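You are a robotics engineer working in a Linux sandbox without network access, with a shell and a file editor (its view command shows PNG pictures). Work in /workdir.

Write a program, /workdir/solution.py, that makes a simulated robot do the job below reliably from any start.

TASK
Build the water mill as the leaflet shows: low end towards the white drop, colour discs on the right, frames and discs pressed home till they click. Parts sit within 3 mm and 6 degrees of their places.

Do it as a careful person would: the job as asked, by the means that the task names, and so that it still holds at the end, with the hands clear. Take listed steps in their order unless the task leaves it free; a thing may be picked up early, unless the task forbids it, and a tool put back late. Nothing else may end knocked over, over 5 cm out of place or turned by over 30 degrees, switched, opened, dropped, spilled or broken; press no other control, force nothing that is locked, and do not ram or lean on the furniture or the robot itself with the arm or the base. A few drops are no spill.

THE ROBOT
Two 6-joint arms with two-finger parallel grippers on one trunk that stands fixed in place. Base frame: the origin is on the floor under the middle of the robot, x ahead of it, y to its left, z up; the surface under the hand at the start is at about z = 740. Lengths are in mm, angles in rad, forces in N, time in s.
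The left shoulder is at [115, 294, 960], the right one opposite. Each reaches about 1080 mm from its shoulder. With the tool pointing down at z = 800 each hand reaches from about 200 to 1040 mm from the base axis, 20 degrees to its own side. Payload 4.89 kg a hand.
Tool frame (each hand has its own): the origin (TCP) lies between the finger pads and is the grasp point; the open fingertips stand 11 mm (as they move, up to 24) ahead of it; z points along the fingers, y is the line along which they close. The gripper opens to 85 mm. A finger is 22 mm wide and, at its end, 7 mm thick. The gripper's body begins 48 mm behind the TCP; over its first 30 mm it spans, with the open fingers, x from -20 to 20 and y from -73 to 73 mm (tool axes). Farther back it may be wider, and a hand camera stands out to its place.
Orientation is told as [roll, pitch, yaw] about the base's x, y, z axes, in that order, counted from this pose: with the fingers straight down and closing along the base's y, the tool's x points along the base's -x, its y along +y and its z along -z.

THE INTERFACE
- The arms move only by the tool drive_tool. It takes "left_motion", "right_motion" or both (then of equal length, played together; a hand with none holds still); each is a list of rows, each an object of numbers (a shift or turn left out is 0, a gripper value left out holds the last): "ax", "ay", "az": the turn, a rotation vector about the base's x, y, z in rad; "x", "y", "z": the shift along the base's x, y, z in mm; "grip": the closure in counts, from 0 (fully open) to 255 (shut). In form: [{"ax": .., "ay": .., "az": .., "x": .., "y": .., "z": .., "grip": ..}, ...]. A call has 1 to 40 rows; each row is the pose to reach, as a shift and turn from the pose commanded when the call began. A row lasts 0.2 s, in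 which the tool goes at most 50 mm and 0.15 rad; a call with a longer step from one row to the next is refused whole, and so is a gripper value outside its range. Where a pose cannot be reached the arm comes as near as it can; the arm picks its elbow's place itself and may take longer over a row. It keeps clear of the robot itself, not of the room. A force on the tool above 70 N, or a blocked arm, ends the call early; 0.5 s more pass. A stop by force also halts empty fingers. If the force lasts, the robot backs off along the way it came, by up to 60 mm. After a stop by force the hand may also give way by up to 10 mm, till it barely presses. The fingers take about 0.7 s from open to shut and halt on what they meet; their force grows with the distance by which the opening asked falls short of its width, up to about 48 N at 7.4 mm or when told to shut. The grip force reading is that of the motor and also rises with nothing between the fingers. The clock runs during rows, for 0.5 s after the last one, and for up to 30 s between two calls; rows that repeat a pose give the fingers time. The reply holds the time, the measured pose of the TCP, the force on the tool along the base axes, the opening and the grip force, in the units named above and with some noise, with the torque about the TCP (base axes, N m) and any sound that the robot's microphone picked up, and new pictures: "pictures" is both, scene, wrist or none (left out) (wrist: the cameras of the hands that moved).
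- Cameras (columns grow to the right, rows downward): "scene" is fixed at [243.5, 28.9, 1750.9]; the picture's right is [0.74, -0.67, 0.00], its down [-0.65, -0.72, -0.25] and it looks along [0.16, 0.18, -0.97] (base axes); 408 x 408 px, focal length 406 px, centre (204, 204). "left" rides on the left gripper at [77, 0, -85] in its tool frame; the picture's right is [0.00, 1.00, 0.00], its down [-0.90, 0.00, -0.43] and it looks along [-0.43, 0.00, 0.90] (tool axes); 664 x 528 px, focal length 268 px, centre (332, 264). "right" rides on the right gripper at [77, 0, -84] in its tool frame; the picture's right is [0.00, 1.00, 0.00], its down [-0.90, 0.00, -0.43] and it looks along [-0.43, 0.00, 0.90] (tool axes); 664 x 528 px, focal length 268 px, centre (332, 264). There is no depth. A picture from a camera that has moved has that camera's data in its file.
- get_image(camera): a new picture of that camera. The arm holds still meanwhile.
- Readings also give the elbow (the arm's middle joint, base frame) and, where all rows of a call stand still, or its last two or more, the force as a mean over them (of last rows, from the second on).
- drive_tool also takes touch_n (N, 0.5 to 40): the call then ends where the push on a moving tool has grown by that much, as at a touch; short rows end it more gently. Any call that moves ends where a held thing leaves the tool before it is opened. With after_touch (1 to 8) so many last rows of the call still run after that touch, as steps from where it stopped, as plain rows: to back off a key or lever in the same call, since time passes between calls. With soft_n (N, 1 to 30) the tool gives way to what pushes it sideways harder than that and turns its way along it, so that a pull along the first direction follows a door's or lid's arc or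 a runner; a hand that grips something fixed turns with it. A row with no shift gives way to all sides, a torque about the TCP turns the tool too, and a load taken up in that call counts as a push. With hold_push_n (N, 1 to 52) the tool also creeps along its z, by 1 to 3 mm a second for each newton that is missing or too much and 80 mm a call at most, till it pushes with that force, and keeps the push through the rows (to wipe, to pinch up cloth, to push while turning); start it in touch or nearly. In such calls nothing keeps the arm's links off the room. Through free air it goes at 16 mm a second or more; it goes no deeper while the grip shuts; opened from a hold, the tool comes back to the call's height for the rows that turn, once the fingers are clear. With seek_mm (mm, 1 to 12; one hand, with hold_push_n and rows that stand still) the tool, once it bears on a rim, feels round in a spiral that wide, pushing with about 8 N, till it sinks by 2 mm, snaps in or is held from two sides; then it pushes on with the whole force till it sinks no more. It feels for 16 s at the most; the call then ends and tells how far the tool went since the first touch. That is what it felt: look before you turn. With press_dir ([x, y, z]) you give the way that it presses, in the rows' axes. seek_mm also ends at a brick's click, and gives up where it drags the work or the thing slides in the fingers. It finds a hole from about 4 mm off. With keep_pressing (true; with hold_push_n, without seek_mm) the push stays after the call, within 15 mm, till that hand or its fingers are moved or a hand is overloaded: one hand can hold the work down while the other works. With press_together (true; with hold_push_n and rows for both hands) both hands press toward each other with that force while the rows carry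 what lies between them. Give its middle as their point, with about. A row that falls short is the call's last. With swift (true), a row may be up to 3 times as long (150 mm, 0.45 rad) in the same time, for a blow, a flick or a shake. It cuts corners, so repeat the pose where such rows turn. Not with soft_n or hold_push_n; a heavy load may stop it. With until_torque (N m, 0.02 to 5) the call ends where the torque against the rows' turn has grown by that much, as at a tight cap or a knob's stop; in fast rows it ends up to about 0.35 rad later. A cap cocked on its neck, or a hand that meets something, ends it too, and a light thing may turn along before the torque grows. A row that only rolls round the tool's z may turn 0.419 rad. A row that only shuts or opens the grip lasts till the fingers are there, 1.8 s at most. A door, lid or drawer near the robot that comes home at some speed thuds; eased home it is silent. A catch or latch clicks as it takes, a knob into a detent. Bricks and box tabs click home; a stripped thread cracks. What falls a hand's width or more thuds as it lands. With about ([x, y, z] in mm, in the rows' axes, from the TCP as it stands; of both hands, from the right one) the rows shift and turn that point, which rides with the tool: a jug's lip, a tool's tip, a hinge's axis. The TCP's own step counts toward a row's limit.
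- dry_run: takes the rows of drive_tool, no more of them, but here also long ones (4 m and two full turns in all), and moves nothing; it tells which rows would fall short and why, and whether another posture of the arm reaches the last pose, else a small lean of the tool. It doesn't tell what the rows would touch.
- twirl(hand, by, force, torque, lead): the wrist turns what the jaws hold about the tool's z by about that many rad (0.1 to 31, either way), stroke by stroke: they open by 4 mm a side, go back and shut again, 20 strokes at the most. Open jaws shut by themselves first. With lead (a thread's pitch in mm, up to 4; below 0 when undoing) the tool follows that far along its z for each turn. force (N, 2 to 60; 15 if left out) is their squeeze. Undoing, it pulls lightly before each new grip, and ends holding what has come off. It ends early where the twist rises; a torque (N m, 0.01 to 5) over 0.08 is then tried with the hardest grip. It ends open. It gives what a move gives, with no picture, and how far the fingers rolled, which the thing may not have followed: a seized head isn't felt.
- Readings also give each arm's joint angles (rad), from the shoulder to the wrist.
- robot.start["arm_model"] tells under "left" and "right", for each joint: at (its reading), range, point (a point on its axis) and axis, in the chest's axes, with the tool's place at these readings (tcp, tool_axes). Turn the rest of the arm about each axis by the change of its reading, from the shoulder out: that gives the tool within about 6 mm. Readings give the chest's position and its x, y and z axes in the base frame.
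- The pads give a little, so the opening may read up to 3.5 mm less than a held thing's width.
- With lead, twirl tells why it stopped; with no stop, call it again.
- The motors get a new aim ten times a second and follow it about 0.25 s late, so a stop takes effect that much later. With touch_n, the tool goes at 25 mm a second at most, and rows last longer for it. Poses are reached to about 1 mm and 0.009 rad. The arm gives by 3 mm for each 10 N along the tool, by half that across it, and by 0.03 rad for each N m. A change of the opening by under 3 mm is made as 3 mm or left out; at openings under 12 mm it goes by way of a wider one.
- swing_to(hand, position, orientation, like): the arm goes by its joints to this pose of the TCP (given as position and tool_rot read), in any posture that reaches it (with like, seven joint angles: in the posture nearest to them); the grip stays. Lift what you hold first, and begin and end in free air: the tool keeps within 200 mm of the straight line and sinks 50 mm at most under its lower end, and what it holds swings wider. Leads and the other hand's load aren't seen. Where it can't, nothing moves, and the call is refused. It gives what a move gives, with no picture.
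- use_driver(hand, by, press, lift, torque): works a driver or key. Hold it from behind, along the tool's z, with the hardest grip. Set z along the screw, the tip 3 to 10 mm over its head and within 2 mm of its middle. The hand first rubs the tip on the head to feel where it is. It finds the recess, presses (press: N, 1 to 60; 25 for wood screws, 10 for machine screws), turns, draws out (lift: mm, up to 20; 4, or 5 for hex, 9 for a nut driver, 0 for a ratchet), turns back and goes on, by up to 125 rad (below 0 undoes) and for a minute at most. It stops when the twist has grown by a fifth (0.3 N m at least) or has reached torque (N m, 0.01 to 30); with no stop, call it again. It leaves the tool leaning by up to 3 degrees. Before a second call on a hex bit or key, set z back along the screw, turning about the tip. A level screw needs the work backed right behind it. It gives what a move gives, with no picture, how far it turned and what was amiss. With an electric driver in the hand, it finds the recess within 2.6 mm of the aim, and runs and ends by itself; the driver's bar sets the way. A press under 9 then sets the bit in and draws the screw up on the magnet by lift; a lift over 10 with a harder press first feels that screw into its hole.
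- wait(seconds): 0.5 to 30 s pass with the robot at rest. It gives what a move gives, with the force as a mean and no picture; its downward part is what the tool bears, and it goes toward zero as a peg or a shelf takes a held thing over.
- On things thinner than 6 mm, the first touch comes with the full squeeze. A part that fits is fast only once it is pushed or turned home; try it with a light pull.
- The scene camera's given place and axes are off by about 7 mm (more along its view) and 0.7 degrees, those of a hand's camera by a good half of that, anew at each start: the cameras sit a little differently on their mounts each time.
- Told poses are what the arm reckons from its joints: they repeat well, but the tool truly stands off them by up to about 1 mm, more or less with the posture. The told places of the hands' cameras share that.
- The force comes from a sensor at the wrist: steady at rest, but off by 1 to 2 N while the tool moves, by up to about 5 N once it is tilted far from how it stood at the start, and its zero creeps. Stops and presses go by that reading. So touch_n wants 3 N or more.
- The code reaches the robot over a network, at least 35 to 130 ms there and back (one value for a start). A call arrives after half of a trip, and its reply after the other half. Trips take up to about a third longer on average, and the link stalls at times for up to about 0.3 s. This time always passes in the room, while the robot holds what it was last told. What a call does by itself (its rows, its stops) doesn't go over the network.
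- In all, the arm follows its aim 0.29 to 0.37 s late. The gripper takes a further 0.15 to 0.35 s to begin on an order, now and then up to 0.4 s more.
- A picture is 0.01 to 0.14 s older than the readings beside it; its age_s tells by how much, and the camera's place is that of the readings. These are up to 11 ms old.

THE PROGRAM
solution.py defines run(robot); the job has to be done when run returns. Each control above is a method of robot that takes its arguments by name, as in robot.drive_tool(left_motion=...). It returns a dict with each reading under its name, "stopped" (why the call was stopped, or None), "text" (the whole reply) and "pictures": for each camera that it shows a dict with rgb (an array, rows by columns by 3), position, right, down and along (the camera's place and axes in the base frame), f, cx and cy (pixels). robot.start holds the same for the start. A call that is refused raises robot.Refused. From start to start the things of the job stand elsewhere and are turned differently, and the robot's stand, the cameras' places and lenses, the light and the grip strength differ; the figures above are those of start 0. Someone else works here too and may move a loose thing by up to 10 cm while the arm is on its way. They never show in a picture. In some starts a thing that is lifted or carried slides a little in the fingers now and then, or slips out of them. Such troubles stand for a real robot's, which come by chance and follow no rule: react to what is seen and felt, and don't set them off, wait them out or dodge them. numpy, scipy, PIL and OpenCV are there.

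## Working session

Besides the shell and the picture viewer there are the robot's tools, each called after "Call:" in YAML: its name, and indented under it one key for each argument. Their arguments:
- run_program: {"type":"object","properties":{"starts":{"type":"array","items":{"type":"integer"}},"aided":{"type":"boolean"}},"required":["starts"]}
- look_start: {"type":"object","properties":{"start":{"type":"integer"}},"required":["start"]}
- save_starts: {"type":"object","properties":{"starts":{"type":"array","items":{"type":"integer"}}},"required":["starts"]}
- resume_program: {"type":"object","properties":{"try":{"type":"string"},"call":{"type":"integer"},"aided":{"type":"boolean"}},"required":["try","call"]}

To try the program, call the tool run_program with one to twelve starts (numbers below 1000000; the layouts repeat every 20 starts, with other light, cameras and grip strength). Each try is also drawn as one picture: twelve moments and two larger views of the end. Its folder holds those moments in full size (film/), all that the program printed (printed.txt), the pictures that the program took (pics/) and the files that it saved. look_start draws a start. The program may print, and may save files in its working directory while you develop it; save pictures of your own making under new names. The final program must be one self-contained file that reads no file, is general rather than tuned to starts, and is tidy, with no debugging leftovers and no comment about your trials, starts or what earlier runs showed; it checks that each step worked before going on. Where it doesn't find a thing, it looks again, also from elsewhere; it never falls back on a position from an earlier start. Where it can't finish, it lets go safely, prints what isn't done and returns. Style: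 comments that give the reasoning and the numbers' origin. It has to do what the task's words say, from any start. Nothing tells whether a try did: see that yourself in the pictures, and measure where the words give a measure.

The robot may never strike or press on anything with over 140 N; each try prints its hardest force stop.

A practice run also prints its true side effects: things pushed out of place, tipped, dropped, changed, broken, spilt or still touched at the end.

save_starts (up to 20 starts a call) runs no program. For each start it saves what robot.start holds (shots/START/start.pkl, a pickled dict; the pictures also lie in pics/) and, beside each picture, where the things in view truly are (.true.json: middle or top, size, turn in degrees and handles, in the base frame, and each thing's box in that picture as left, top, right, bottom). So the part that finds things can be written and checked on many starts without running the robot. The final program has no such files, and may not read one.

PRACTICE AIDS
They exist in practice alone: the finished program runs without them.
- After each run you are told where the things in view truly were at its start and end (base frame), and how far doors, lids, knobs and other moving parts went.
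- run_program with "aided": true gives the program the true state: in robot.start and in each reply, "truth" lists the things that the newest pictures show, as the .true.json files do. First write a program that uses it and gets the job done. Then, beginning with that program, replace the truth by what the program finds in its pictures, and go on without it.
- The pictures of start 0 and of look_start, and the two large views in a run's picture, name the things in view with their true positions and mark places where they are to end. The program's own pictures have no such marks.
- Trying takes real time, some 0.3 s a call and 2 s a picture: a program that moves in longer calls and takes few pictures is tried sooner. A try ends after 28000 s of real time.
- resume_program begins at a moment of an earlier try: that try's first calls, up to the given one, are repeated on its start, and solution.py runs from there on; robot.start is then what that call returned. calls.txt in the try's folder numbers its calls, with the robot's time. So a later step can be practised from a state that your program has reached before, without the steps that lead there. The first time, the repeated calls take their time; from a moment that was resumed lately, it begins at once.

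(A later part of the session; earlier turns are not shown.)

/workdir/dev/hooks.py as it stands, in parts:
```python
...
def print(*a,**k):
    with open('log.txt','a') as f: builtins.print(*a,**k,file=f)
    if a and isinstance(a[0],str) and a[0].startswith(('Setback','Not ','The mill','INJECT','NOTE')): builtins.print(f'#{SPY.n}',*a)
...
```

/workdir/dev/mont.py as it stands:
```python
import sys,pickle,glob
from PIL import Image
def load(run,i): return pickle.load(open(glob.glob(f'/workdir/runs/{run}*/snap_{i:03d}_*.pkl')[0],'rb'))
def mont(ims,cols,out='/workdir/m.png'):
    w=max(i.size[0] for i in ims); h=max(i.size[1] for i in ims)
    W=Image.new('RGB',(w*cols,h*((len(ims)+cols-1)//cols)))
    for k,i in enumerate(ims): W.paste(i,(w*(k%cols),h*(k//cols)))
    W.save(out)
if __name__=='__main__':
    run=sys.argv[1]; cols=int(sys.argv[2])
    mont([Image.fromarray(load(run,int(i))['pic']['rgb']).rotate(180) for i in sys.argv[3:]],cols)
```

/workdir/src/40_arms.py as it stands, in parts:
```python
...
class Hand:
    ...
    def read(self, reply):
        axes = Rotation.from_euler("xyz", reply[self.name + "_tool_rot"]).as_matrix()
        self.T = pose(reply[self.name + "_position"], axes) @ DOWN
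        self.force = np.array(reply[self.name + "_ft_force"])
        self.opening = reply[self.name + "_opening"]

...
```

```bash
cd /workdir && ls runs | tail -20 && ls runs/057_start100 | head -30 && sed -n 1,140p runs/057_start100/log.txt | cut -c1-200
```

```text
056_start102
056_start103
056_start86
056_start87
056_start88
056_start91
056_start93
056_start94
056_start95
056_start96
056_start97
056_start99
057_start100
057_start101
057_start104
057_start105
057_start89
057_start90
057_start92
057_start98
calls.txt
cp_014.pkl
cp_034.pkl
cp_045.pkl
cp_132.pkl
cp_160.pkl
cp_172.pkl
cp_192.pkl
cp_210.pkl
cp_240.pkl
cp_262.pkl
cp_280.pkl
cp_309.pkl
cp_332.pkl
cp_347.pkl
cp_377.pkl
cp_434.pkl
cp_453.pkl
film
film.png
fit_014.jpg
fit_019.jpg
fit_026.jpg
fit_028.jpg
fit_031.jpg
fit_034.jpg
fit_045.jpg
fit_049.jpg
fit_056.jpg
fit_058.jpg
#2 t3.2 r 11r  p[289.6, -379.2, 1120.0] F[0.1, 0.1, -0.1] M[0.0, 0.0, 0.01] o85.1  
#4 t5.4 l 7r  p[461.0, 180.4, 982.6] F[-0.5, 0.4, -0.1] M[-0.07, -0.05, 0.03] o85.1  
#5 look left
   search basin [(0.82, [510.0, 166.0, 739.0], 179), (0.82, [510.0, 166.0, 739.0], 179), (0.82, [510.0, 166.0, 739.0], 179)]
#7 t7.9 l 6r  p[414.3, 63.1, 1072.1] F[-0.2, 0.2, -0.2] M[-0.05, -0.01, 0.02] o85.1  
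#8 look left
#10 t11.2 l 12r  p[471.8, 128.2, 902.3] F[-0.1, 1.1, 0.3] M[-0.17, -0.01, -0.01] o85.1  
#11 look left
#13 t13.4 l 7r  p[510.1, 197.8, 1053.3] F[-0.2, 0.8, 0.6] M[-0.17, -0.04, -0.01] o85.1  
#14 look left
   fit basin sup 0.89 n 2336 dx [ 0.65 -0.42 -2.34] [-0.08  0.27  0.54] -> [510.6 165.6 737.7] [-0.08  0.27 -0.51]
   mount [-3.   0.8  1.8] [ 0.14  0.39 -0.29]
   search tray [(0.82, [487.0, 422.0, 741.0], 4), (0.81, [481.0, 422.0, 741.0], 4), (0.59, [487.0, 427.0, 740.0], 6)]
   search frames [(0.93, [527.0, 494.0, 748.0], 3), (0.93, [527.0, 494.0, 748.0], 3), (0.92, [527.0, 494.0, 748.0], 3)]
   search bridge [(0.88, [533.0, 365.0, 745.0], 94), (0.88, [533.0, 365.0, 745.0], 94), (0.88, [533.0, 365.0, 745.0], 94)]
   search disc [(0.57, [393.0, 375.0, 745.0], 0), (0.57, [393.0, 375.0, 745.0], 0), (0.56, [386.0, 471.0, 745.0], 0)]
   search disc [(0.56, [386.0, 471.0, 745.0], 0), (0.52, [386.0, 471.0, 745.0], 0), (0.51, [385.0, 474.0, 745.0], 0)]
   fit frame sup 0.85 n 226 dx [-0.17  1.2  -0.6 ] [ 0.08  0.03 -1.45] -> [528.1 466.8 748.4] [0.08 0.03 1.91]
   fit frame sup 0.93 n 146 dx [-0.01 -2.05 -0.41] [ 0.   -0.08 -0.2 ] -> [525.1 520.5 748.6] [ 0.   -0.08  3.17]
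   fit bridge sup 0.88 n 346 dx [ 0.88 -0.06  0.07] [ 0.07 -0.12  0.  ] -> [533.2 365.8 745.1] [ 0.07 -0.12 93.99]
   fit disc sup 0.56 n 89 dx [-0.3   1.16 -0.  ] [-0.01  0.01 -0.  ] -> [393.  376.1 745. ] [-0.01  0.01 -0.  ]
   fit disc sup 0.60 n 85 dx [-0.03  1.33 -0.  ] [-0.  0. -0.] -> [385.6 472.8 745. ] [-0.  0. -0.]
   search tray [(0.9, [513.0, -95.0, 740.0], 0), (0.9, [513.0, -95.0, 740.0], 0), (0.89, [513.0, -94.0, 740.0], 0)]
   search hopper [(0.98, [406.0, -29.0, 748.0], 180), (0.97, [406.0, -29.0, 748.0], 0), (0.97, [406.0, -29.0, 748.0], 0)]
   search wheel [(0.78, [504.0, -95.0, 786.0], 0), (0.69, [504.0, -95.0, 787.0], 180), (0.38, [504.0, -93.0, 787.0], 67)]
   search wheel [(0.79, [505.0, -95.0, 786.0], 0), (0.69, [504.0, -95.0, 786.0], 180)]
   search wheel [(0.73, [604.0, -95.0, 787.0], 0), (0.65, [604.0, -95.0, 787.0], 180), (0.35, [601.0, -95.0, 787.0], 88)]
   search wheel [(0.74, [604.0, -96.0, 786.0], 0), (0.67, [604.0, -95.0, 786.0], 180)]
   search strainer [(0.99, [409.0, -159.0, 745.0], 3), (0.99, [409.0, -159.0, 745.0], 3), (0.83, [408.0, -130.0, 745.0], 3)]
   fit hopper sup 0.98 n 105 dx [-0.89  0.7  -0.56] [-0.03 -0.07 -0.24] -> [407.1 -29.9 747.4] [ -0.03  -0.07 179.59]
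   fit wheel sup 0.80 n 240 dx [ 0.39 -0.38 -0.49] [ 0.06 -0.    0.01] -> [504.9 -95.8 786.5] [ 0.06 -0.   -0.16]
   fit wheel sup 0.76 n 243 dx [ 0.5  -0.55 -0.47] [0.06 0.   0.1 ] -> [604.8 -96.3 786.5] [ 0.06 -0.    0.39]
   fit strainer sup 0.99 n 69 dx [ 0.74 -1.88  0.06] [-0.01 -0.   -0.01] -> [ 409.7 -161.   745.1] [-0.01 -0.    2.54]
== checkpoint 014 after call 14
===== first frame cpu 6
#16 t19.4 l 2r g166  p[510.0, 197.8, 1053.4] F[-0.2, 0.7, 0.6] M[-0.15, -0.04, -0.01] o29.3  
#17 t24.1 l 20r g166  p[524.6, 412.9, 970.4] F[0.8, 2.2, 1.7] M[-0.42, 0.05, 0.13] o29.3  
#18 t25.5 l 4r g166  p[526.6, 445.3, 958.1] F[0.5, 1.9, 2.4] M[-0.49, 0.0, 0.1] o29.3  
#19 look left
   fit frame sup 0.84 n 90 dx [ 3.21 -4.1  -0.58] [0.01 0.09 1.72] -> [531.4 462.8 748.4] [0.01 0.09 3.63]
   search frame [(0.86, [531.0, 463.0, 748.0], 4), (0.45, [532.0, 478.0, 749.0], 32), (0.27, [521.0, 474.0, 749.0], -10)]
#20 t26.9 l 2r  p[531.3, 441.5, 948.7] F[0.7, 2.5, 1.7] M[-0.44, 0.04, 0.13] o29.3  
#21 t29.2 l 8r {'touch_n': 8} p[531.2, 441.8, 912.8] F[0.3, 2.4, 2.6] M[-0.54, -0.01, 0.08] o29.3  
#22 t30.9 l 2r g255  p[531.2, 441.7, 912.9] F[1.2, 2.6, 2.5] M[-0.51, 0.03, 0.14] o26.4  
   TAKE frame [531.4 462.9 748.4] [0.02 0.09 3.64] lean in part 55 dir [ 0.    0.82 -0.57] world [-0.05  0.82 -0.57] w26.4
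#23 t32.5 l 5r  p[531.1, 441.5, 938.3] F[0.7, 2.5, 0.5] M[-0.43, 0.04, 0.11] o26.4  
#25 t37.3 l 19r  p[521.0, 92.7, 946.9] F[0.9, 2.4, 1.3] M[-0.5, 0.06, 0.14] o26.4  
#26 look left
   fit frame sup 0.91 n 163 dx [-0.62 -0.7   1.67] [-0.12 -0.23  0.18] -> [520.9 114.2 780.9] [-0.21  0.47 -0.32]
   fit basin sup 0.82 n 422 dx [ 0.99 -1.04 -1.79] [-0.25 -0.03 -0.23] -> [511.6 164.6 738.2] [-0.25 -0.03 -0.74]
#27 t38.6 l 2r  p[520.8, 90.8, 934.5] F[0.7, 2.2, 1.6] M[-0.54, 0.06, 0.1] o26.4  
#28 look left
   fit frame sup 0.90 n 167 dx [ 0.27 -0.12 -0.26] [-0.01  0.12 -0.08] -> [522.4 112.5 768.9] [-0.09 -0.1  -0.82]
   fit basin sup 0.91 n 379 dx [-0.33  0.31 -1.85] [-0.26 -0.1   0.  ] -> [511.3 164.9 738.1] [-0.26 -0.1  -0.74]
#29 t39.9 l 2r  p[521.1, 91.9, 931.2] F[0.1, 2.3, 2.1] M[-0.59, 0.0, 0.03] o26.4  
#30 t44.1 l 19r {'touch_n': 5} p[521.0, 91.6, 913.1] F[0.0, 2.7, 3.3] M[-0.53, 0.02, 0.05] o26.4 stopped in row 18 (left hand): the force on the tool changed by as much as was asked; the commanded pos
#31 look left
   fit frame sup 0.96 n 141 dx [-0.25 -0.26 -0.2 ] [ 0.02 -0.31 -0.23] -> [522.9 112.5 747.3] [-0.29 -0.31 -0.72]
   fit basin sup 0.91 n 392 dx [ 0.41  0.19 -1.83] [-0.22 -0.06  0.06] -> [511.7 165.1 738.2] [-0.22 -0.06 -0.68]
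#32 t45.7 l 2r g166  p[521.0, 91.6, 913.2] F[0.3, 2.7, 2.5] M[-0.57, 0.0, 0.06] o30.0  
#33 t47.4 l 5r  p[521.0, 91.5, 957.5] F[0.9, 1.9, 1.3] M[-0.34, 0.05, 0.11] o30.0  
#34 look left
   fit frame sup 0.89 n 98 dx [ 0.86 -0.76  1.35] [0.45 0.96 0.07] -> [522.4 112.9 747.7] [ 0.24  0.9  -0.62]
   fit basin sup 0.86 n 385 dx [ 0.52 -0.06 -1.92] [-0.28 -0.01  0.12] -> [512.2 165.  738.1] [-0.28 -0.01 -0.56]
== checkpoint 034 after call 34
===== first frame cpu 8
#36 t49.2 l 2r g255  p[520.7, 91.6, 958.6] F[0.9, 2.4, 1.4] M[-0.4, 0.05, 0.1] o0.0  
#37 t51.5 l 8r g255  p[523.7, 114.0, 945.7] F[-0.2, -0.5, 0.1] M[0.05, -0.05, 0.01] o0.0  
#38 t54.6 l 13r {'touch_n': 5} p[523.8, 113.9, 932.3] F[0.1, 0.1, 0.8] M[-0.03, 0.02, 0.02] o0.0 stopped in row 13 (left hand): the force on the tool changed by as much as was asked; the commanded pos
#39 t56.6 l 7r  p[523.7, 113.8, 932.1] F[-1.9, 0.1, 12.2] M[-0.05, 0.14, 0.03] o0.0  
#40 t58.7 l 7r  p[523.4, 113.7, 931.9] F[-4.9, -0.1, 23.2] M[-0.03, 0.08, 0.03] o0.0  
#41 t60.7 l 7r  p[522.4, 113.6, 931.0] F[-10.4, 1.5, 32.1] M[-0.06, 0.23, 0.03] o0.0  {'heard': 'snap'}
#42 t62.8 l 7r  p[523.8, 114.2, 932.2] F[-0.3, -0.4, -0.1] M[0.04, -0.05, 0.0] o0.0  
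#43 t64.1 l 3r  p[523.6, 113.4, 947.4] F[0.3, 0.0, -0.6] M[-0.01, 0.05, 0.01] o0.0  
#44 t66.1 l 2r g0  p[523.7, 113.7, 947.4] F[0.2, -0.1, -1.0] M[0.02, 0.03, 0.02] o85.1  
#45 look left
   fit basin sup 0.87 n 623 dx [-0.32 -2.06 -1.35] [ 0.17 -0.03  0.22] -> [511.9 163.  738.6] [ 0.17 -0.03 -0.34]
== checkpoint 045 after call 45
===== second frame cpu 8
#47 t68.4 l 2r g166  p[523.7, 113.7, 947.5] F[0.2, 0.3, -0.5] M[-0.04, 0.04, 0.01] o30.0  
#48 t71.1 l 10r g166  p[523.6, 499.1, 959.0] F[0.2, 2.3, 1.7] M[-0.44, -0.02, 0.07] o30.0  
#49 look left
   fit frame sup 0.92 n 90 dx [ 3.06 -1.35 -0.43] [0.04 0.07 0.59] -> [528.2 519.3 748.6] [0.04 0.07 3.77]
#50 t72.3 l 2r  p[528.4, 497.8, 948.5] F[0.2, 2.6, 3.0] M[-0.61, -0.03, 0.07] o30.0  
#51 t74.6 l 8r {'touch_n': 8} p[528.3, 498.1, 912.9] F[0.6, 2.3, 2.2] M[-0.49, 0.0, 0.11] o30.0  
#52 t76.2 l 2r g255  p[528.3, 498.0, 913.0] F[0.1, 2.3, 2.3] M[-0.44, 0.0, 0.13] o26.4  
   TAKE frame [528.2 519.3 748.6] [0.04 0.07 3.77] lean in part 55 dir [ 0.    0.82 -0.57] world [-0.05  0.82 -0.57] w26.4
#53 t77.9 l 5r  p[527.9, 498.1, 938.3] F[0.8, 2.4, 0.5] M[-0.42, 0.03, 0.11] o26.4  
#55 t82.3 l 17r  p[522.2, 193.2, 948.6] F[0.5, 2.6, 1.2] M[-0.51, 0.03, 0.08] o26.4  
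#56 look left
   fit frame sup 0.93 n 164 dx [-1.31 -0.72  2.31] [-0.24 -0.14 -0.04] -> [523.2 215.2 781.7] [-0.11 -0.04 -0.27]
   fit basin sup 0.42 n 96 dx [ 2.8   0.76 -0.36] [-0.17 -0.06  0.08] -> [514.7 163.7 739.6] [-0.17 -0.06 -0.26]
#57 t83.6 l 2r  p[523.2, 192.2, 935.2] F[0.6, 2.2, 1.2] M[-0.48, 0.03, 0.11] o26.4  
#58 look left
   fit frame sup 0.93 n 165 dx [ 0.31 -0.1  -0.41] [-0.16  0.06 -0.16] -> [524.6 214.2 768.8] [-0.05 -0.23 -0.26]
   fit basin sup 0.41 n 78 dx [ 1.99  0.37 -0.92] [-0.22 -0.13 -0.39] -> [513.8 163.3 739.1] [-0.22 -0.14 -0.73]
#59 t84.9 l 2r  p[523.4, 192.3, 932.1] F[0.5, 2.3, 1.5] M[-0.52, 0.03, 0.08] o26.4  
#60 t86.4 l 19r {'touch_n': 5} p[523.7, 192.3, 930.0] F[-0.1, 2.3, 2.2] M[-0.45, 0.0, 0.05] o26.4 stopped in row 5 (left hand): the force on the tool changed by as much as was asked; the commanded pos
#61 look left
   fit frame sup 0.91 n 163 dx [-0.31 -0.01  0.28] [ 0.09 -0.14  0.02] -> [524.8 214.3 763.2] [-0.07 -0.13 -0.27]
   fit basin sup 0.41 n 94 dx [ 1.29 -1.68 -0.45] [-0.15 -0.13 -1.61] -> [513.1 161.3 739.5] [-0.15 -0.13 -1.95]
#62 t87.7 l 2r  p[522.4, 192.4, 935.5] F[0.8, 2.8, 0.4] M[-0.43, 0.05, 0.11] o26.4  
#63 look left
   fit frame sup 0.93 n 165 dx [ 0.25 -0.12 -0.74] [-0.06  0.15 -0.02] -> [523.5 215.5 769.6] [ 0.48 -0.15 -0.32]
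   fit basin sup 0.37 n 81 dx [ 2.09  0.35 -0.92] [-0.1  -0.05 -0.7 ] -> [513.9 163.3 739.1] [-0.1  -0.05 -1.04]
#64 t89.0 l 2r  p[523.7, 192.4, 931.9] F[0.4, 2.5, 1.3] M[-0.51, 0.03, 0.07] o26.4  
#65 t91.2 l 19r {'touch_n': 5} p[524.0, 192.3, 925.2] F[0.8, 2.2, 1.1] M[-0.48, 0.04, 0.12] o26.4 stopped in row 8 (left hand): the force on the tool changed by as much as was asked; the commanded pos
#66 look left
   fit frame sup 0.89 n 143 dx [0.13 0.15 0.65] [ 0.04 -0.15  0.29] -> [523.  214.1 758.7] [-0.19  0.64 -0.38]
   fit basin sup 0.54 n 99 dx [-0.62 -1.98 -0.98] [-0.23 -0.12 -0.68] -> [511.2 161.  739. ] [-0.23 -0.12 -1.02]
#67 t92.5 l 2r  p[522.8, 193.4, 935.5] F[0.7, 2.3, 0.6] M[-0.42, 0.04, 0.09] o26.4  
#68 look left
   fit frame sup 0.94 n 165 dx [-0.14  0.01 -0.13] [ 0.09  0.16 -0.08] -> [524.6 216.8 769.2] [ 0.43 -0.36 -0.3 ]
   fit basin sup 0.51 n 95 dx [ 0.05 -0.33 -0.89] [-0.27 -0.24  0.25] -> [511.9 162.6 739.1] [-0.27 -0.24 -0.09]
#69 t94.0 l 2r  p[522.9, 193.5, 932.0] F[0.4, 2.6, 1.3] M[-0.53, 0.03, 0.08] o26.4  
#70 t95.7 l 19r {'touch_n': 5} p[523.3, 193.2, 929.8] F[0.9, 2.1, 2.2] M[-0.41, 0.1, 0.13] o26.4 stopped in row 6 (left hand): the force on the tool changed by as much as was asked; the commanded pose
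#71 look left
   fit frame sup 0.91 n 163 dx [-0.41 -0.2  -0.09] [-0.01  0.04 -0.13] -> [524.9 216.4 763.3] [ 0.46 -0.34 -0.28]
   fit basin sup 0.39 n 113 dx [ 0.58 -0.53 -0.36] [-0.09 -0.08 -0.35] -> [512.4 162.4 739.6] [-0.09 -0.08 -0.69]
#72 t97.1 l 2r  p[523.3, 191.3, 935.9] F[0.7, 2.1, 0.4] M[-0.36, 0.05, 0.09] o26.4  
#73 look left
   fit frame sup 0.93 n 163 dx [ 0.18 -0.12  0.16] [-0.07 -0.02  0.03] -> [523.5 213.3 769.2] [-0.02  0.16 -0.74]
   fit basin sup 0.29 n 78 dx [ 0.32 -0.75 -0.68] [-0.17 -0.14 -0.18] -> [512.2 162.2 739.3] [-0.17 -0.14 -0.52]
   search basin [(0.52, [508.0, 157.0, 737.0], 176), (0.38, [497.0, 146.0, 738.0], 90), (0.24, [492.0, 143.0, 737.0], 86)]
   fit frame sup 0.94 n 163 dx [-0.11 -0.02  0.05] [-0.01 -0.01 -0.  ] -> [523.5 213.3 769.1] [-0.02  0.16 -0.75]
   fit basin sup 0.32 n 100 dx [ 3.    3.54 -0.47] [-0.1  -0.09  2.18] -> [511.1 160.  739.5] [-0.1  -0.09 -1.62]
#74 t99.3 l 2r  p[520.9, 185.0, 934.0] F[0.8, 2.8, 1.3] M[-0.53, 0.05, 0.1] o26.4  
#75 t101.0 l 19r {'touch_n': 5} p[520.7, 184.2, 930.5] F[1.0, 2.5, 2.5] M[-0.47, -0.06, 0.11] o26.4 stopped in row 6 (left hand): the force on the tool changed by as much as was asked; the commanded p
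#76 look left
   fit frame sup 0.91 n 164 dx [ 0.33  0.16 -0.26] [ 0.12 -0.07  0.12] -> [522.5 205.9 764.1] [-0.1   0.06 -3.9 ]
   fit basin sup 0.44 n 115 dx [ 3.54  4.87 -0.97] [-0.   -0.01  3.42] -> [511.7 161.3 739. ] [-0.01 -0.01 -0.38]
#77 t102.6 l 2r  p[523.4, 186.1, 936.1] F[0.5, 2.2, 1.1] M[-0.46, 0.03, 0.04] o26.4  
#78 look left
   fit frame sup 0.94 n 164 dx [ 0.32 -0.02 -0.37] [-0.05  0.1  -0.04] -> [524.7 207.7 770.2] [-0.11  0.23 -3.93]
   fit basin sup 0.51 n 102 dx [ 3.56  5.41 -1.19] [ 0.   -0.05  3.36] -> [511.8 161.8 738.8] [ 0.   -0.05 -0.44]
#79 t104.1 l 2r  p[522.0, 186.4, 932.8] F[0.6, 2.0, 1.4] M[-0.49, 0.03, 0.08] o26.4  
#80 t105.9 l 19r {'touch_n': 5} p[522.3, 186.3, 930.1] F[0.6, 2.4, 2.2] M[-0.43, -0.03, 0.1] o26.4 stopped in row 6 (left hand): the force on the tool changed by as much as was asked; the commanded po
#81 look left
   fit frame sup 0.90 n 164 dx [-0.13  0.04  0.35] [-0.04 -0.11  0.01] -> [524.9 208.3 763.9] [ 0.01 -0.27 -3.35]
   fit basin sup 0.55 n 113 dx [ 3.15  5.76 -1.32] [-0.13 -0.08  3.3 ] -> [511.4 162.2 738.7] [-0.13 -0.08 -0.5 ]
```

```bash
cd /workdir && cat dev/lib.py && cat dev/hooks.py && cat dev/x3.py dev/x18.py
```

```text
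import sys,glob,pickle,json,time
sys.path.insert(0,'/workdir/dev')
exec(''.join(open(f).read() for f in sorted(glob.glob('/workdir/src/[0-9]*.py'))))
from PIL import Image
from mont import load,mont
def overlay(view,things,sc=2,crop=None,others=()):
    im=cv2.resize((255*(view.image/255.)**0.8).astype('uint8'),None,fx=sc,fy=sc,interpolation=cv2.INTER_CUBIC)
    allp=[]
    for t in things:
        P,n,c,_,s=visible_edges(view,t,[o for o in [*things,*others] if o is not t]+(view.hiders if t.shape.name!='pads' else [])); uv=view.project(apply(t.T,P)); allp.append(uv)
        for p,sl in zip(uv,s):
            q=np.round((p+0.5)*sc-0.5).astype(int); k=1+(sc>1.5); im[q[1]:q[1]+k,q[0]:q[0]+k]=(255,0,255) if sl else (0,255,255)
    if crop and allp:
        a=np.vstack(allp); lo=np.maximum(a.min(0)-crop,0)*sc; hi=(a.max(0)+crop)*sc
        im=im[int(lo[1]):int(hi[1]),int(lo[0]):int(hi[0])]
    return Image.fromarray(im[::-1,::-1].copy())
NAMES={'mill basin':(BASIN,90,740),'side frame':(FRAME,90,749),'paddle wheel':(WHEEL,-93+3,787),'colour disc':(DISC,0,745),'yellow bridge':(BRIDGE,90,745),'orange hopper':(HOPPER,90,748),'hopper strainer':(STRAINER,90,745),'frame tray':(TRAY,90,740),'wheel tray':(TRAY,90,740)}
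def true_things(lst):
    out=[]
    for t in lst:
        if t['name'] in NAMES:
            sh,dy,z=NAMES[t['name']]; out.append(Thing(sh,shift(*t['centre'][:2],z)@spun('z',t['yaw']+dy)))
    return out
def show(T): return f"{T[:3,3].round(1)} {Rotation.from_matrix(T[:3,:3]).as_euler('xyz',True).round(2)}"
_h=open('/workdir/dev/hooks.py').read()
SHAPES={k:s for k,s in list(globals().items()) if isinstance(s,Shape)}
class Spy: pass
exec(_h[_h.index('def freeze'):_h.index('def checkpoint')])
def runpath(run):
    r,_,st=str(run).partition('_'); return glob.glob(f'/workdir/runs/{int(r):03d}_start{st or "*"}')[0]
def getview(run,n):
    pic,name,st,truth=pickle.load(open(f'{runpath(run)}/view_{n:03d}.pkl','rb')); j=thaw(st,{},None); h=getattr(j,name)
    v=View(pic,h.cast,h.mount); v.hiders=[j.left.fingers(),j.right.fingers()]; v.pads=h.pads(); return v,j,h
def getcp(run,name): return thaw(pickle.load(open(f'{runpath(run)}/cp_{name}.pkl','rb'))[1],{},None)
np.set_printoptions(suppress=True,linewidth=200)
def residuals(v,t,others,key=None):
    P,n,c,s,b=visible_edges(v,t,[o for o in others if o is not t]+v.hiders); W=apply(t.T,P)
    m,su=find_edges(v,v.project(W),n,c,b,2); d=apply(inv(v.T),W)[:,2]; mm=m*d/v.focal
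    G={}
    for p,x,w,sl,nn,cc in zip(P,mm,su,s,n,c): G.setdefault(key(p,sl,nn,cc),[]).append((x,w))
    for k in sorted(G):
        a=np.array(G[k]); ok=a[:,1]>0.15
        if len(a)>=5: print('     ',k,len(a),ok.sum(),round(np.median(a[ok,0]),2) if ok.any() else None)
def why(j,h,T,opening,ignore=()):
    a=posture(h.side,T,0)
    if a is None: return 'IK'
    b=h.balls(T,opening)
    if b is None: return f'roll{a[0][5]:.1f}'
    best=[]
    def d(planes): 
        x=(b[:,:3]@planes[:,:3].T+planes[:,3]).max(1)-b[:,3]; return x.min(),x.argmin()
    for k,p in enumerate(j.room): best.append((*d(p),f'room{k}'))
    for t in j.things:
        if t is not h.load and t not in ignore:
            for p in t.blocks(): best.append((*d(p),t.shape.name))
    o=j.other(h); ob=o.balls(o.T); x=norm(b[:,None,:3]-ob[:,:3],axis=2)-b[:,3:]-ob[:,3]; best.append((x.min(),x.min(1).argmin(),'arm'))
    c,k,nm=min(best); part=['upper','elbow','fore','w1','w2','w3','body','cam','finger','load'][np.searchsorted([7,10,21,25,29,35,36,38,56],k,side='right')]
    return f'{c:.0f}:{part}-{nm}'
def supportpic(v,things,others,sc=4,crop=None):
    im=cv2.resize((255*(v.image/255.)**0.6).astype('uint8'),None,fx=sc,fy=sc,interpolation=cv2.INTER_CUBIC)
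    for t in things:
        P,n,c,s,b=visible_edges(v,t,[o for o in dict.fromkeys([*things,*others]) if o is not t]+v.hiders); uv=v.project(apply(t.T,P))
        if len(P)<5: continue
        m,su=find_edges(v,uv,n,c,b,2); cov=v.covered(uv-2*n,t.shape.colour)
        for p,sl,mm,ss,cc in zip(uv,s,m,su,cov):
            q=np.round((p+0.5)*sc-0.5).astype(int)
            col=(90,90,90) if cc else (0,255,0) if ss>0.2 and abs(mm)<1.2 else (255,160,0) if ss>0.2 else (255,0,0)
            cv2.circle(im,tuple(map(int,q)),2 if sl else 1,col,-1)
    im=im[::-1,::-1]
    if crop: im=im[crop[1]*sc:crop[3]*sc,crop[0]*sc:crop[2]*sc]
    return Image.fromarray(im.copy())

# ======== development hooks
import pickle, base64, time, zlib, re
from PIL import Image
import builtins
def print(*a,**k):
    with open('log.txt','a') as f: builtins.print(*a,**k,file=f)
    if a and isinstance(a[0],str) and a[0].startswith(('Setback','Not ','The mill','INJECT','NOTE')): builtins.print(f'#{SPY.n}',*a)
SHAPES={k:s for k,s in list(globals().items()) if isinstance(s,Shape)}
def show(T): return f"{T[:3,3].round(1)} {Rotation.from_matrix(T[:3,:3]).as_euler('xyz',True).round(2)}"
class Spy:
    def __init__(s,robot,n=0): s.r=robot; s.start=robot.start; s.Refused=robot.Refused; s.n=n; s.pic=0; s.last=None
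    def __getattr__(s,name):
        f=getattr(s.r,name)
        def call(**kw):
            r=f(**kw); s.n+=1
            if name=='dry_run':
                if VERBOSE>1 or 'short' in r['text']: print(f'#{s.n} dry',r['text'][:300])
            elif name=='get_image': print(f'#{s.n} look',kw['camera']); s.last=r
            else:
                s.last=r
                for h in('left','right'):
                    if h+'_motion' in kw or name=='wait' and h=='left':
                        o={k:v for k,v in kw.items() if 'motion' not in k}; m=kw.get(h+'_motion',[{}])
                        print(f"#{s.n} t{r['t']} {h[0]} {len(m)}r{'' if 'grip' not in m[0] else ' g%d'%m[0]['grip']} {o or ''} p{r[h+'_position']} F{r[h+'_ft_force']} M{r[h+'_wrist_torque']} o{r[h+'_opening']}",(r['stopped'] or '')[:110],{k:v for k,v in r.items() if 'sound' in k or 'hear' in k} or '')
                if VERBOSE>2: print(r['text'])
            for l in r['text'].split('\n'):
                if name!='dry_run' and not re.match(r'(t|left_.*|right_.*|chest .*|heard|.* joints allow.*|taken|stopped.*|pictures?.*|picture .*):',l) and 'stopped in row' not in l and l.strip() not in ('','taken'): print('NOTE' if 'leant' in l else 'note',l[:200])
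            return r
        return call
def overlay(view,things,others=(),sc=2):
    im=cv2.resize((255*(view.image/255.)**0.8).astype('uint8'),None,fx=sc,fy=sc,interpolation=cv2.INTER_CUBIC)
    for t in things:
        P,n,c,_,s=visible_edges(view,t,[o for o in dict.fromkeys([*things,*others]) if o is not t]+view.hiders); uv=view.project(apply(t.T,P))
        for p,sl in zip(uv,s):
            q=np.round((p+0.5)*sc-0.5).astype(int); im[q[1]:q[1]+2,q[0]:q[0]+2]=(255,0,255) if sl else (0,255,255)
    return Image.fromarray(im[::-1,::-1].copy())
def freeze(o,memo):
    if isinstance(o,Shape): return ('@shape',[k for k,s in SHAPES.items() if s is o][0])
    if isinstance(o,Spy): return ('@robot',)
    if type(o).__name__=='Place': return ('@place',o.name,freeze(o.thing,memo),0,o.presses)
    if type(o).__name__ in ('Thing','Hand','Job'):
        if id(o) in memo: return ('@ref',id(o))
        memo.add(id(o)); return ('@obj',id(o),type(o).__name__,{k:freeze(v,memo) for k,v in o.__dict__.items()})
    if isinstance(o,(list,tuple)): return [freeze(v,memo) for v in o]
    if isinstance(o,dict): return {k:freeze(v,memo) for k,v in o.items()}
    return o
def thaw(o,memo,robot):
    if isinstance(o,tuple) and o and isinstance(o[0],str) and o[0][0]=='@':
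        if o[0]=='@shape': return SHAPES.get(o[1]) or SHAPES[o[1].upper().replace('RACKED_','')]
        if o[0]=='@place':
            if 'L' not in memo: memo['L']={p.name:p for p in leaflet()}
            p=memo['L'][o[1]]; p.thing,p.presses=thaw(o[2],memo,robot),o[4]
            if o[3]: p.thing.fast=True
            return p
        if o[0]=='@robot': return robot
        if o[0]=='@ref': return memo[o[1]]
        x=memo[o[1]]=object.__new__(globals()[o[2]]); x.fast=False; x.caution=0.0; x.taken_at=None; x.last_in_reach=o[3].get('aim'); x.misses=[]; x.lost=[]; x.searched=[]; x.__dict__.update({k:thaw(v,memo,robot) for k,v in o[3].items()}); return x
    if isinstance(o,list): return [thaw(v,memo,robot) for v in o]
    if isinstance(o,dict): return {k:thaw(v,memo,robot) for k,v in o.items()}
    return o
def checkpoint(job,name):
    pickle.dump((job.robot.n,freeze(job,set())),open(f'cp_{name}.pkl','wb')); print(f'== checkpoint {name} after call {job.robot.n}')
def begin(robot):
    global SPY,JOB
    np.set_printoptions(suppress=True,linewidth=200)
    if STATE:
        n,st=pickle.loads(zlib.decompress(base64.b64decode(STATE))); SPY=Spy(robot,n); JOB=thaw(st,{},SPY)
    else:
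        SPY=Spy(robot); JOB=Job(SPY)
    return JOB
_fit,_search,_look=fit,search,Rig.look
QUIET=[0]
def search(view,shape,*a,**k):
    QUIET[0]+=1; r=_search(view,shape,*a,**k); QUIET[0]-=1
    print('   search',shape.name,[(round(float(s),2),t.place.round().tolist(),round(heading(t.T))) for s,t in r[:3]]); return r
def fit(views,bodies,others=(),*a,**k):
    r=_fit(views,bodies,others,*a,**k)
    if not QUIET[0]:
        for b in bodies: print(f'   fit {b.things[0].shape.name} sup {b.support:.2f} n {b.count} dx {b.x[:3].round(2)} {np.degrees(b.x[3:]).round(2)} -> {show(b.things[0].T)}')
        if k.get('calibrate'): print('   mount',show(r))
        if DRAW: overlay(views[-1],[t for b in bodies for t in b.things],others).save(f'fit_{SPY.n:03d}.jpg',quality=88)
    return r
def look(self,hand):
    v=_look(self,hand)
    if DRAW: pickle.dump((SPY.last['pictures'][hand.name],hand.name,freeze(self,set()),SPY.last.get('truth')),open(f'view_{SPY.n:03d}.pkl','wb'))
    return v
Rig.look=look

import traceback
def guarded(f):
    def run(robot):
        try: f(robot)
        except Exception as e:
            print(''.join(traceback.format_exception(e))); builtins.print(f'after #{SPY.n}, mill {len(JOB.mill)}:',repr(e)[:200])
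    return run

_build,_survey=Job.build,Job.survey
def build(self,place):
    checkpoint(self,f'{SPY.n:03d}'); print('=====',place.name,f'cpu {time.process_time():.0f}'); return _build(self,place)
def survey(self):
    if not getattr(self,'was_surveyed',False): _survey(self); self.was_surveyed=True
Job.build,Job.survey=build,survey
def whole(j):
    try: j.assemble()
    finally: j.finish()

_rec=Bench.recognise
def recognise(self,views,shape,near,former):
    QUIET[0]+=1; t=_rec(self,views,shape,near,former); QUIET[0]-=1
    print('   RECOGNISED',shape.name,len(views),'views near',near.round(),t and show(t.T))
    if t and DRAW:
        W=Image.new('RGB',(664*len(views),528))
        for k,v in enumerate(views): W.paste(overlay(v,[t],self.things,1),(664*k,0))
        W.save(f'rec_{SPY.n:03d}.jpg',quality=88)
    return t
Bench.recognise=recognise
_take=Job.take
def take(self,hand,thing,grips):
    g=_take(self,hand,thing,grips)
    print('   TAKE',thing.shape.name,show(thing.T),g and f'lean in part {np.degrees(np.arccos(-g.T[2,2])):.0f} dir {g.T[:3,2].round(2)} world {(thing.T@g.T)[:3,2].round(2)} w{g.width}')
    return g
Job.take=take
def run(robot):
    whole(begin(robot))
# lets three random parts go once each, at a random moment of the lift or carry
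Job.SETBACKS=14
RNG=None; PLAN={'rows':None,'todo':set()}
_drive=Rig.drive
def drive(self,paths,grip=None,**o):
    h=self.left
    if h.load and h in paths and grip is None and not o and len(self.mill) in PLAN['todo']:
        if PLAN['rows'] is None: PLAN['rows']=int(RNG.integers(3,26))
        P=paths[h]
        if PLAN['rows']<len(P):
            k=PLAN['rows']; PLAN['todo'].remove(len(self.mill)); PLAN['rows']=None
            P=list(P[:k+3]); P+=[P[-1]]*(k+3-len(P))
            rows=self.rows(h,P)
            for r in rows[k:]: r['grip']=int(255*(1-(h.width+4)/85))
            print('INJECT drop of',h.load.shape.name,'at',apply(P[k]@h.hold,[0,0,0]).round())
            r=self.robot.drive_tool(left_motion=rows); h.read(r); h.track(None)
            r=self.robot.wait(seconds=1); h.read(r)
            h.load.T=h.taken_at; self.forget(h.load); h.carry(None); raise Trouble('injected')
        PLAN['rows']-=len(P)
    return _drive(self,paths,grip,**o)
Rig.drive=drive
def run(robot):
    global RNG
    RNG=np.random.default_rng(int(robot.start['pictures']['scene']['rgb'].sum()))
    PLAN['todo']=set(int(k) for k in RNG.choice(np.arange(1,10),3,replace=False))
    whole(begin(robot))
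```

```bash
cd /workdir && sed -n 140,260p runs/057_start100/log.txt | cut -c1-150 | grep -v "^#.*look" | grep -E "basin|Setback|TAKE|=====|touch_n|fit frame" | head -70; for d in runs/05[5-7]_*; do echo -n "$d "; grep -m1 -A1 "fit basin" $d/log.txt | tr '\n' ' ' | cut -c1-170; echo; done
```

```text
   fit basin sup 0.55 n 113 dx [ 3.15  5.76 -1.32] [-0.13 -0.08  3.3 ] -> [511.4 162.2 738.7] [-0.13 -0.08 -0.5 ]
   fit frame sup 0.94 n 165 dx [-0.    0.1  -0.24] [-0.09  0.02  0.04] -> [521.4 208.  769.7] [-0.08  0.23 -3.96]
   fit basin sup 0.49 n 103 dx [ 3.77  5.51 -1.22] [ 0.03 -0.04  3.37] -> [512.  161.9 738.8] [ 0.03 -0.04 -0.44]
#85 t110.4 l 19r {'touch_n': 5} p[520.1, 185.7, 930.4] F[0.6, 2.2, 1.7] M[-0.42, -0.07, 0.05] o26.4 stopped in row 5 (left hand): the force on the too
   fit frame sup 0.93 n 164 dx [-0.16 -0.17  0.12] [ 0.04  0.08 -0.06] -> [522.  207.5 764.1] [-0.01  0.01 -3.89]
   fit basin sup 0.48 n 105 dx [ 3.48  4.27 -0.97] [ 0.03 -0.01  3.1 ] -> [511.6 160.7 739. ] [ 0.03 -0.02 -0.7 ]
   fit frame sup 0.95 n 164 dx [0.18 0.13 0.07] [ 0.04 -0.05  0.07] -> [523.3 210.9 770.4] [-0.06  0.25 -3.95]
   fit basin sup 0.62 n 100 dx [ 3.88  5.16 -0.99] [-0.03  0.01  3.51] -> [512.1 161.6 739. ] [-0.03  0.01 -0.3 ]
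#90 t114.9 l 19r {'touch_n': 5} p[521.4, 187.8, 930.0] F[0.1, 2.4, 2.9] M[-0.48, 0.0, 0.07] o26.4 stopped in row 6 (left hand): the force on the tool 
   fit frame sup 0.90 n 164 dx [-0.11 -0.16 -0.25] [-0.06  0.05 -0.06] -> [524.3 209.6 763.9] [ 0.05 -0.33 -3.86]
   fit basin sup 0.58 n 103 dx [ 3.56  5.11 -1.19] [-0.06  0.    3.49] -> [511.8 161.5 738.8] [-0.06  0.   -0.32]
   fit frame sup 0.90 n 164 dx [0.04 0.09 0.19] [ 0.18 -0.04 -0.02] -> [522.7 205.5 769.8] [-0.05  0.25 -3.86]
   fit basin sup 0.53 n 106 dx [ 3.41  5.59 -1.1 ] [ 0.   -0.05  3.44] -> [511.6 162.  738.9] [ 0.   -0.05 -0.36]
#95 t119.5 l 19r {'touch_n': 5} p[521.0, 183.7, 930.4] F[0.6, 2.6, 2.5] M[-0.46, -0.04, 0.09] o26.4 stopped in row 5 (left hand): the force on the too
   fit frame sup 0.90 n 164 dx [-0.11  0.04 -0.02] [-0.14  0.02  0.02] -> [523.  205.7 764.2] [ 0.03  0.02 -3.87]
   fit basin sup 0.53 n 110 dx [ 3.63  5.32 -1.06] [-0.02 -0.04  3.5 ] -> [511.9 161.8 738.9] [-0.02 -0.04 -0.3 ]
Setback: the second frame does not go into its place.
#101 t133.5 l 20r {'touch_n': 4} p[546.8, -37.7, 908.9] F[0.9, 2.4, 2.0] M[-0.48, 0.07, 0.16] o26.4 stopped in row 20 (left hand): the force on the to
   fit basin sup 0.86 n 1986 dx [ 2.43  8.   -2.67] [0.17 0.3  3.87] -> [510.8 164.5 737.3] [0.18 0.29 0.07]
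===== second frame cpu 27
   fit frame sup 0.76 n 90 dx [ 0.57  1.09 -0.  ] [0.05 0.05 0.03] -> [549.3 -15.6 741.8] [ 0.1   0.04 -3.22]
#139 t192.3 l 7r {'touch_n': 8} p[546.9, -36.5, 906.8] F[0.8, 2.5, 2.2] M[-0.5, 0.06, 0.13] o29.3  
   TAKE frame [549.3 -15.6 741.8] [ 0.1   0.04 -3.22] lean in part 55 dir [ 0.    0.82 -0.57] world [ 0.05  0.82 -0.57] w26.4
   fit frame sup 0.85 n 112 dx [0.26 0.04 0.7 ] [ 0.38 -0.28 -0.51] -> [549.5 -16.  766.4] [-0.3  -0.06 -2.59]
   fit frame sup 0.92 n 166 dx [ 1.01 -0.27 -0.05] [-0.12 -0.08  0.18] -> [522.9 216.4 783.4] [ 0.14  0.37 -0.27]
   fit basin sup 0.49 n 77 dx [ 1.82 -2.19 -0.32] [-0.14 -0.05  0.36] -> [512.7 162.3 739.7] [-0.14 -0.05  0.43]
   fit frame sup 0.94 n 165 dx [ 0.11 -0.23 -0.52] [-0.04 -0.02 -0.1 ] -> [523.3 216.1 767.7] [0.11 0.2  0.28]
   fit basin sup 0.38 n 104 dx [ 1.89 -2.36 -0.62] [-0.16 -0.07  0.09] -> [512.7 162.1 739.4] [-0.16 -0.07  0.15]
#151 t206.8 l 19r {'touch_n': 5} p[523.0, 194.4, 928.2] F[1.0, 2.5, 2.0] M[-0.46, -0.05, 0.14] o26.4 stopped in row 4 (left hand): the force on the to
   fit frame sup 0.95 n 165 dx [ 0.03  0.01 -0.04] [-0.05  0.04 -0.05] -> [523.7 216.6 764.3] [0.21 0.03 0.3 ]
   fit basin sup 0.49 n 110 dx [ 0.66 -1.78 -0.85] [-0.11 -0.06 -0.54] -> [511.5 162.7 739.2] [-0.11 -0.06 -0.48]
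   fit frame sup 0.95 n 165 dx [-0.58  0.06  0.28] [ 0.1   0.   -0.03] -> [522.4 216.4 766.5] [ 0.17  0.54 -0.21]
   fit basin sup 0.64 n 104 dx [ 0.41 -6.18 -0.26] [-0.02 -0.01 -1.76] -> [511.2 158.3 739.7] [-0.02 -0.01 -1.7 ]
#156 t213.8 l 19r {'touch_n': 5} p[523.0, 193.7, 911.2] F[0.6, 2.2, 3.3] M[-0.47, 0.01, 0.1] o26.4 stopped in row 19 (left hand): the force on the too
   fit frame sup 0.94 n 142 dx [ 0.86 -0.12 -0.06] [-0.26 -0.27  0.1 ] -> [522.6 215.5 747.3] [-0.05  0.48 -0.37]
   fit basin sup 0.49 n 101 dx [-0.43 -2.36 -1.16] [-0.2  -0.13 -0.72] -> [510.4 162.1 738.8] [-0.2  -0.14 -0.65]
   fit frame sup 0.85 n 94 dx [ 0.4  -0.23  0.83] [-0.59  0.77 -0.3 ] -> [522.  215.4 746.3] [-0.42  1.06 -0.23]
   fit basin sup 0.48 n 86 dx [ 1.85 -2.66 -0.04] [-0.03 -0.01 -0.42] -> [512.7 161.9 740. ] [-0.03 -0.01 -0.35]
===== second frame cpu 29
#164 t224.6 l 13r {'touch_n': 5} p[523.2, 216.2, 932.6] F[0.5, -0.1, 0.5] M[0.0, 0.05, 0.02] o0.0 stopped in row 12 (left hand): the force on the tool
runs/055_start79 
runs/056_start102    fit basin sup 0.94 n 2337 dx [-4.25 -3.66 -0.41] [-0.06 -0.01 -0.14] -> [622.7 365.7 739.6] [-0.06 -0.01 -1.3 ]    mount [-2.  -3.  -1.7] [ 0.09 -0.27  0.07] 

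runs/056_start103    fit basin sup 0.96 n 2318 dx [ 3.04 -3.28 -0.57] [-0.01  0.1   0.17] -> [575.7 364.  739.4] [-0.01  0.1  -2.35]    mount [-4.6  1.9  4.1] [ 0.11  0.19 -0.07] 

runs/056_start86    fit basin sup 0.94 n 2321 dx [ 3.66  4.32 -0.93] [-0.04  0.09  0.27] -> [750.3 196.8 739.1] [-0.04  0.09 -4.54]    mount [1.5 0.8 5.4] [-0.19  0.38 -0.04] 

runs/056_start87    fit basin sup 0.94 n 2350 dx [-1.91  0.45 -0.44] [-0.02 -0.01 -0.02] -> [491.1 226.8 739.6] [-0.02 -0.01  2.38]    mount [-0.5 -1.3 -0.4] [0.13 0.01 0.05] 

runs/056_start88    fit basin sup 0.94 n 2331 dx [ 0.65 -0.77 -1.38] [0.04 0.13 0.41] -> [450.2 144.3 738.6] [0.04 0.13 3.05]    mount [-4.2  1.5  1.3] [ 0.2   0.6  -0.11] 

runs/056_start91    fit basin sup 0.94 n 2332 dx [ 2.76  2.66 -0.47] [0.02 0.08 0.44] -> [616.3 355.4 739.5] [0.02 0.08 1.85]    mount [-0.8  2.7  1.6] [ 0.01  0.58 -0.12] 

runs/056_start93    fit basin sup 0.94 n 2357 dx [-0.05  0.07 -1.15] [0.04 0.17 0.33] -> [637.5 358.2 738.8] [0.04 0.17 7.79]    mount [-0.2 -0.5  1.4] [ 0.01  0.13 -0.38] 

runs/056_start94    fit basin sup 0.93 n 2346 dx [-3.4   0.06 -0.43] [0.03 0.09 0.27] -> [735.6 357.2 739.6] [ 0.03  0.09 -2.31]    mount [-0.3 -1.4 -3.6] [-0.03  0.08 -0.3 ] 

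runs/056_start95    fit basin sup 0.96 n 2465 dx [-2.9   1.62 -0.56] [0.02 0.1  0.27] -> [686.9 301.8 739.4] [0.02 0.1  7.13]    mount [ 0.9 -0.  -0.9] [ 0.49  0.05 -0.25] 

runs/056_start96    fit basin sup 0.96 n 2409 dx [ 1.33  4.43 -0.4 ] [-0.03  0.02  0.46] -> [554.8 204.9 739.6] [-0.03  0.02  2.93]    mount [ 0.5 -0.7  4.4] [ 0.08  0.67 -0.13] 

runs/056_start97    fit basin sup 0.91 n 2471 dx [-2.42  4.61 -0.44] [0.12 0.04 0.17] -> [418.6 256.6 739.6] [0.12 0.04 0.33]    mount [ 1.6 -0.  -2. ] [0.17 0.43 0.04] 

runs/056_start99    fit basin sup 0.91 n 2388 dx [ 1.47  1.41 -0.96] [0.05 0.18 0.19] -> [394.5 146.7 739. ] [ 0.05  0.18 -4.47]    mount [ 0.3 -2.2  4.6] [-0.19  0.2  -0.1 ] 

runs/057_start100    fit basin sup 0.89 n 2336 dx [ 0.65 -0.42 -2.34] [-0.08  0.27  0.54] -> [510.6 165.6 737.7] [-0.08  0.27 -0.51]    mount [-3.   0.8  1.8] [ 0.14  0.39 -0.29] 

runs/057_start101    fit basin sup 0.95 n 2308 dx [ 0.98  0.89 -1.13] [-0.03 -0.26  0.45] -> [552.4 149.6 738.9] [  -0.03   -0.26 -174.53]    mount [-1.4  0.   0.7] [ 0.22  0.1  -0.41] 

runs/057_start104    fit basin sup 0.87 n 2336 dx [-1.84 -2.01 -1.89] [-0.09  0.21  0.49] -> [568.4 156.4 738.1] [-0.09  0.21  0.66]    mount [-4.1  1.2 -1.6] [ 0.21  0.31 -0.34] 

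runs/057_start105    fit basin sup 0.91 n 2411 dx [-3.62  4.9  -0.69] [-0.15  0.17  0.58] -> [517.4 154.7 739.3] [-0.15  0.17  0.75]    mount [ 0.1 -1.2 -1.2] [ 0.15  0.81 -0.13] 

runs/057_start89    fit basin sup 0.95 n 2325 dx [ 3.18 -3.37 -0.45] [0.12 0.17 0.29] -> [525.5 151.7 739.5] [ 0.12  0.17 -1.24]    mount [-3.7  3.9  0.8] [ 0.08  0.07 -0.36] 

runs/057_start90    fit basin sup 0.94 n 2409 dx [-7.64 -0.02 -0.74] [-0.09  0.11  0.27] -> [604.2 153.6 739.3] [-0.09  0.11  2.03]    mount [-0.9 -2.8 -9.5] [-0.09  0.16 -0.18] 

runs/057_start92    fit basin sup 0.93 n 2430 dx [-2.18  2.04 -0.72] [0.01 0.13 0.11] -> [561.  207.5 739.3] [ 0.01  0.13 -3.83]    mount [-0.3  0.9 -0.9] [0.38 0.29 0.15] 

runs/057_start98    fit basin sup 0.94 n 2333 dx [-0.69  1.09 -0.4 ] [-0.03  0.11  0.12] -> [536.6 165.4 739.6] [-0.03  0.11 -5.2 ]    mount [-0.5 -1.1  0.7] [-0.09  0.2   0.03] 
```

```bash
cd /workdir && cat > dev/st1.py <<'EOF'
import glob,re,collections
tries=collections.defaultdict(list); sup=[]
for d in sorted(glob.glob('runs/0[45]*')):
    try: L=open(d+'/log.txt').read().split('\n')
    except: continue
    name=None;n=0
    def flush():
        if name and n: tries[name].append((n,d[5:]))
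    for l in L:
        if l.startswith('====='): flush(); name=l[6:].split(' cpu')[0]; n=0
        if re.match(r"#\d+ t\S+ l 19r \{'touch_n': 5\}",l) and 'frame' in (name or ''): n+=1
        m=re.match(r'   fit basin sup (\S+) n (\d+)',l)
        if m and 50<=int(m[2])<150: sup.append((float(m[1]),int(m[2]),d[5:],name))
    flush()
for k,v in tries.items(): print(k,collections.Counter(n for n,_ in v),[x for x in v if x[0]>1])
sup.sort(); print(len(sup),sup[:25])
EOF
python3 dev/st1.py; ls runs | wc -l; df -h . | tail -1
```

```text
second frame Counter({1: 51, 2: 5, 7: 1, 5: 1, 8: 1}) [(7, '040_start20'), (2, '046_start71'), (5, '048_start83'), (2, '048_start84'), (2, '056_start91'), (8, '057_start100'), (2, '057_start100'), (2, '057_start104')]
first frame Counter({1: 57, 2: 1}) [(2, '041_start53')]
276 [(0.29, 78, '057_start100', 'second frame'), (0.32, 100, '057_start100', 'second frame'), (0.37, 81, '057_start100', 'second frame'), (0.38, 104, '057_start100', 'second frame'), (0.39, 113, '057_start100', 'second frame'), (0.4, 70, '040_start20', 'second frame'), (0.41, 78, '057_start100', 'second frame'), (0.41, 94, '057_start100', 'second frame'), (0.42, 66, '040_start20', 'second frame'), (0.42, 96, '057_start100', 'second frame'), (0.43, 60, '046_start77', 'second frame'), (0.43, 67, '040_start20', 'second frame'), (0.43, 93, '044_start60', 'second frame'), (0.43, 97, '056_start99', 'second frame'), (0.44, 63, '040_start20', 'second frame'), (0.44, 68, '048_start79', 'second frame'), (0.44, 115, '057_start100', 'second frame'), (0.45, 56, '040_start20', 'second frame'), (0.46, 65, '040_start20', 'second frame'), (0.46, 68, '040_start20', 'second frame'), (0.46, 81, '056_start99', 'second frame'), (0.47, 60, '040_start20', 'second frame'), (0.47, 68, '044_start60',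 'second frame'), (0.47, 70, '040_start20', 'second frame'), (0.47, 97, '057_start92', 'second frame')]
132
/dev/vda        252G   13G   69G  16% /
```

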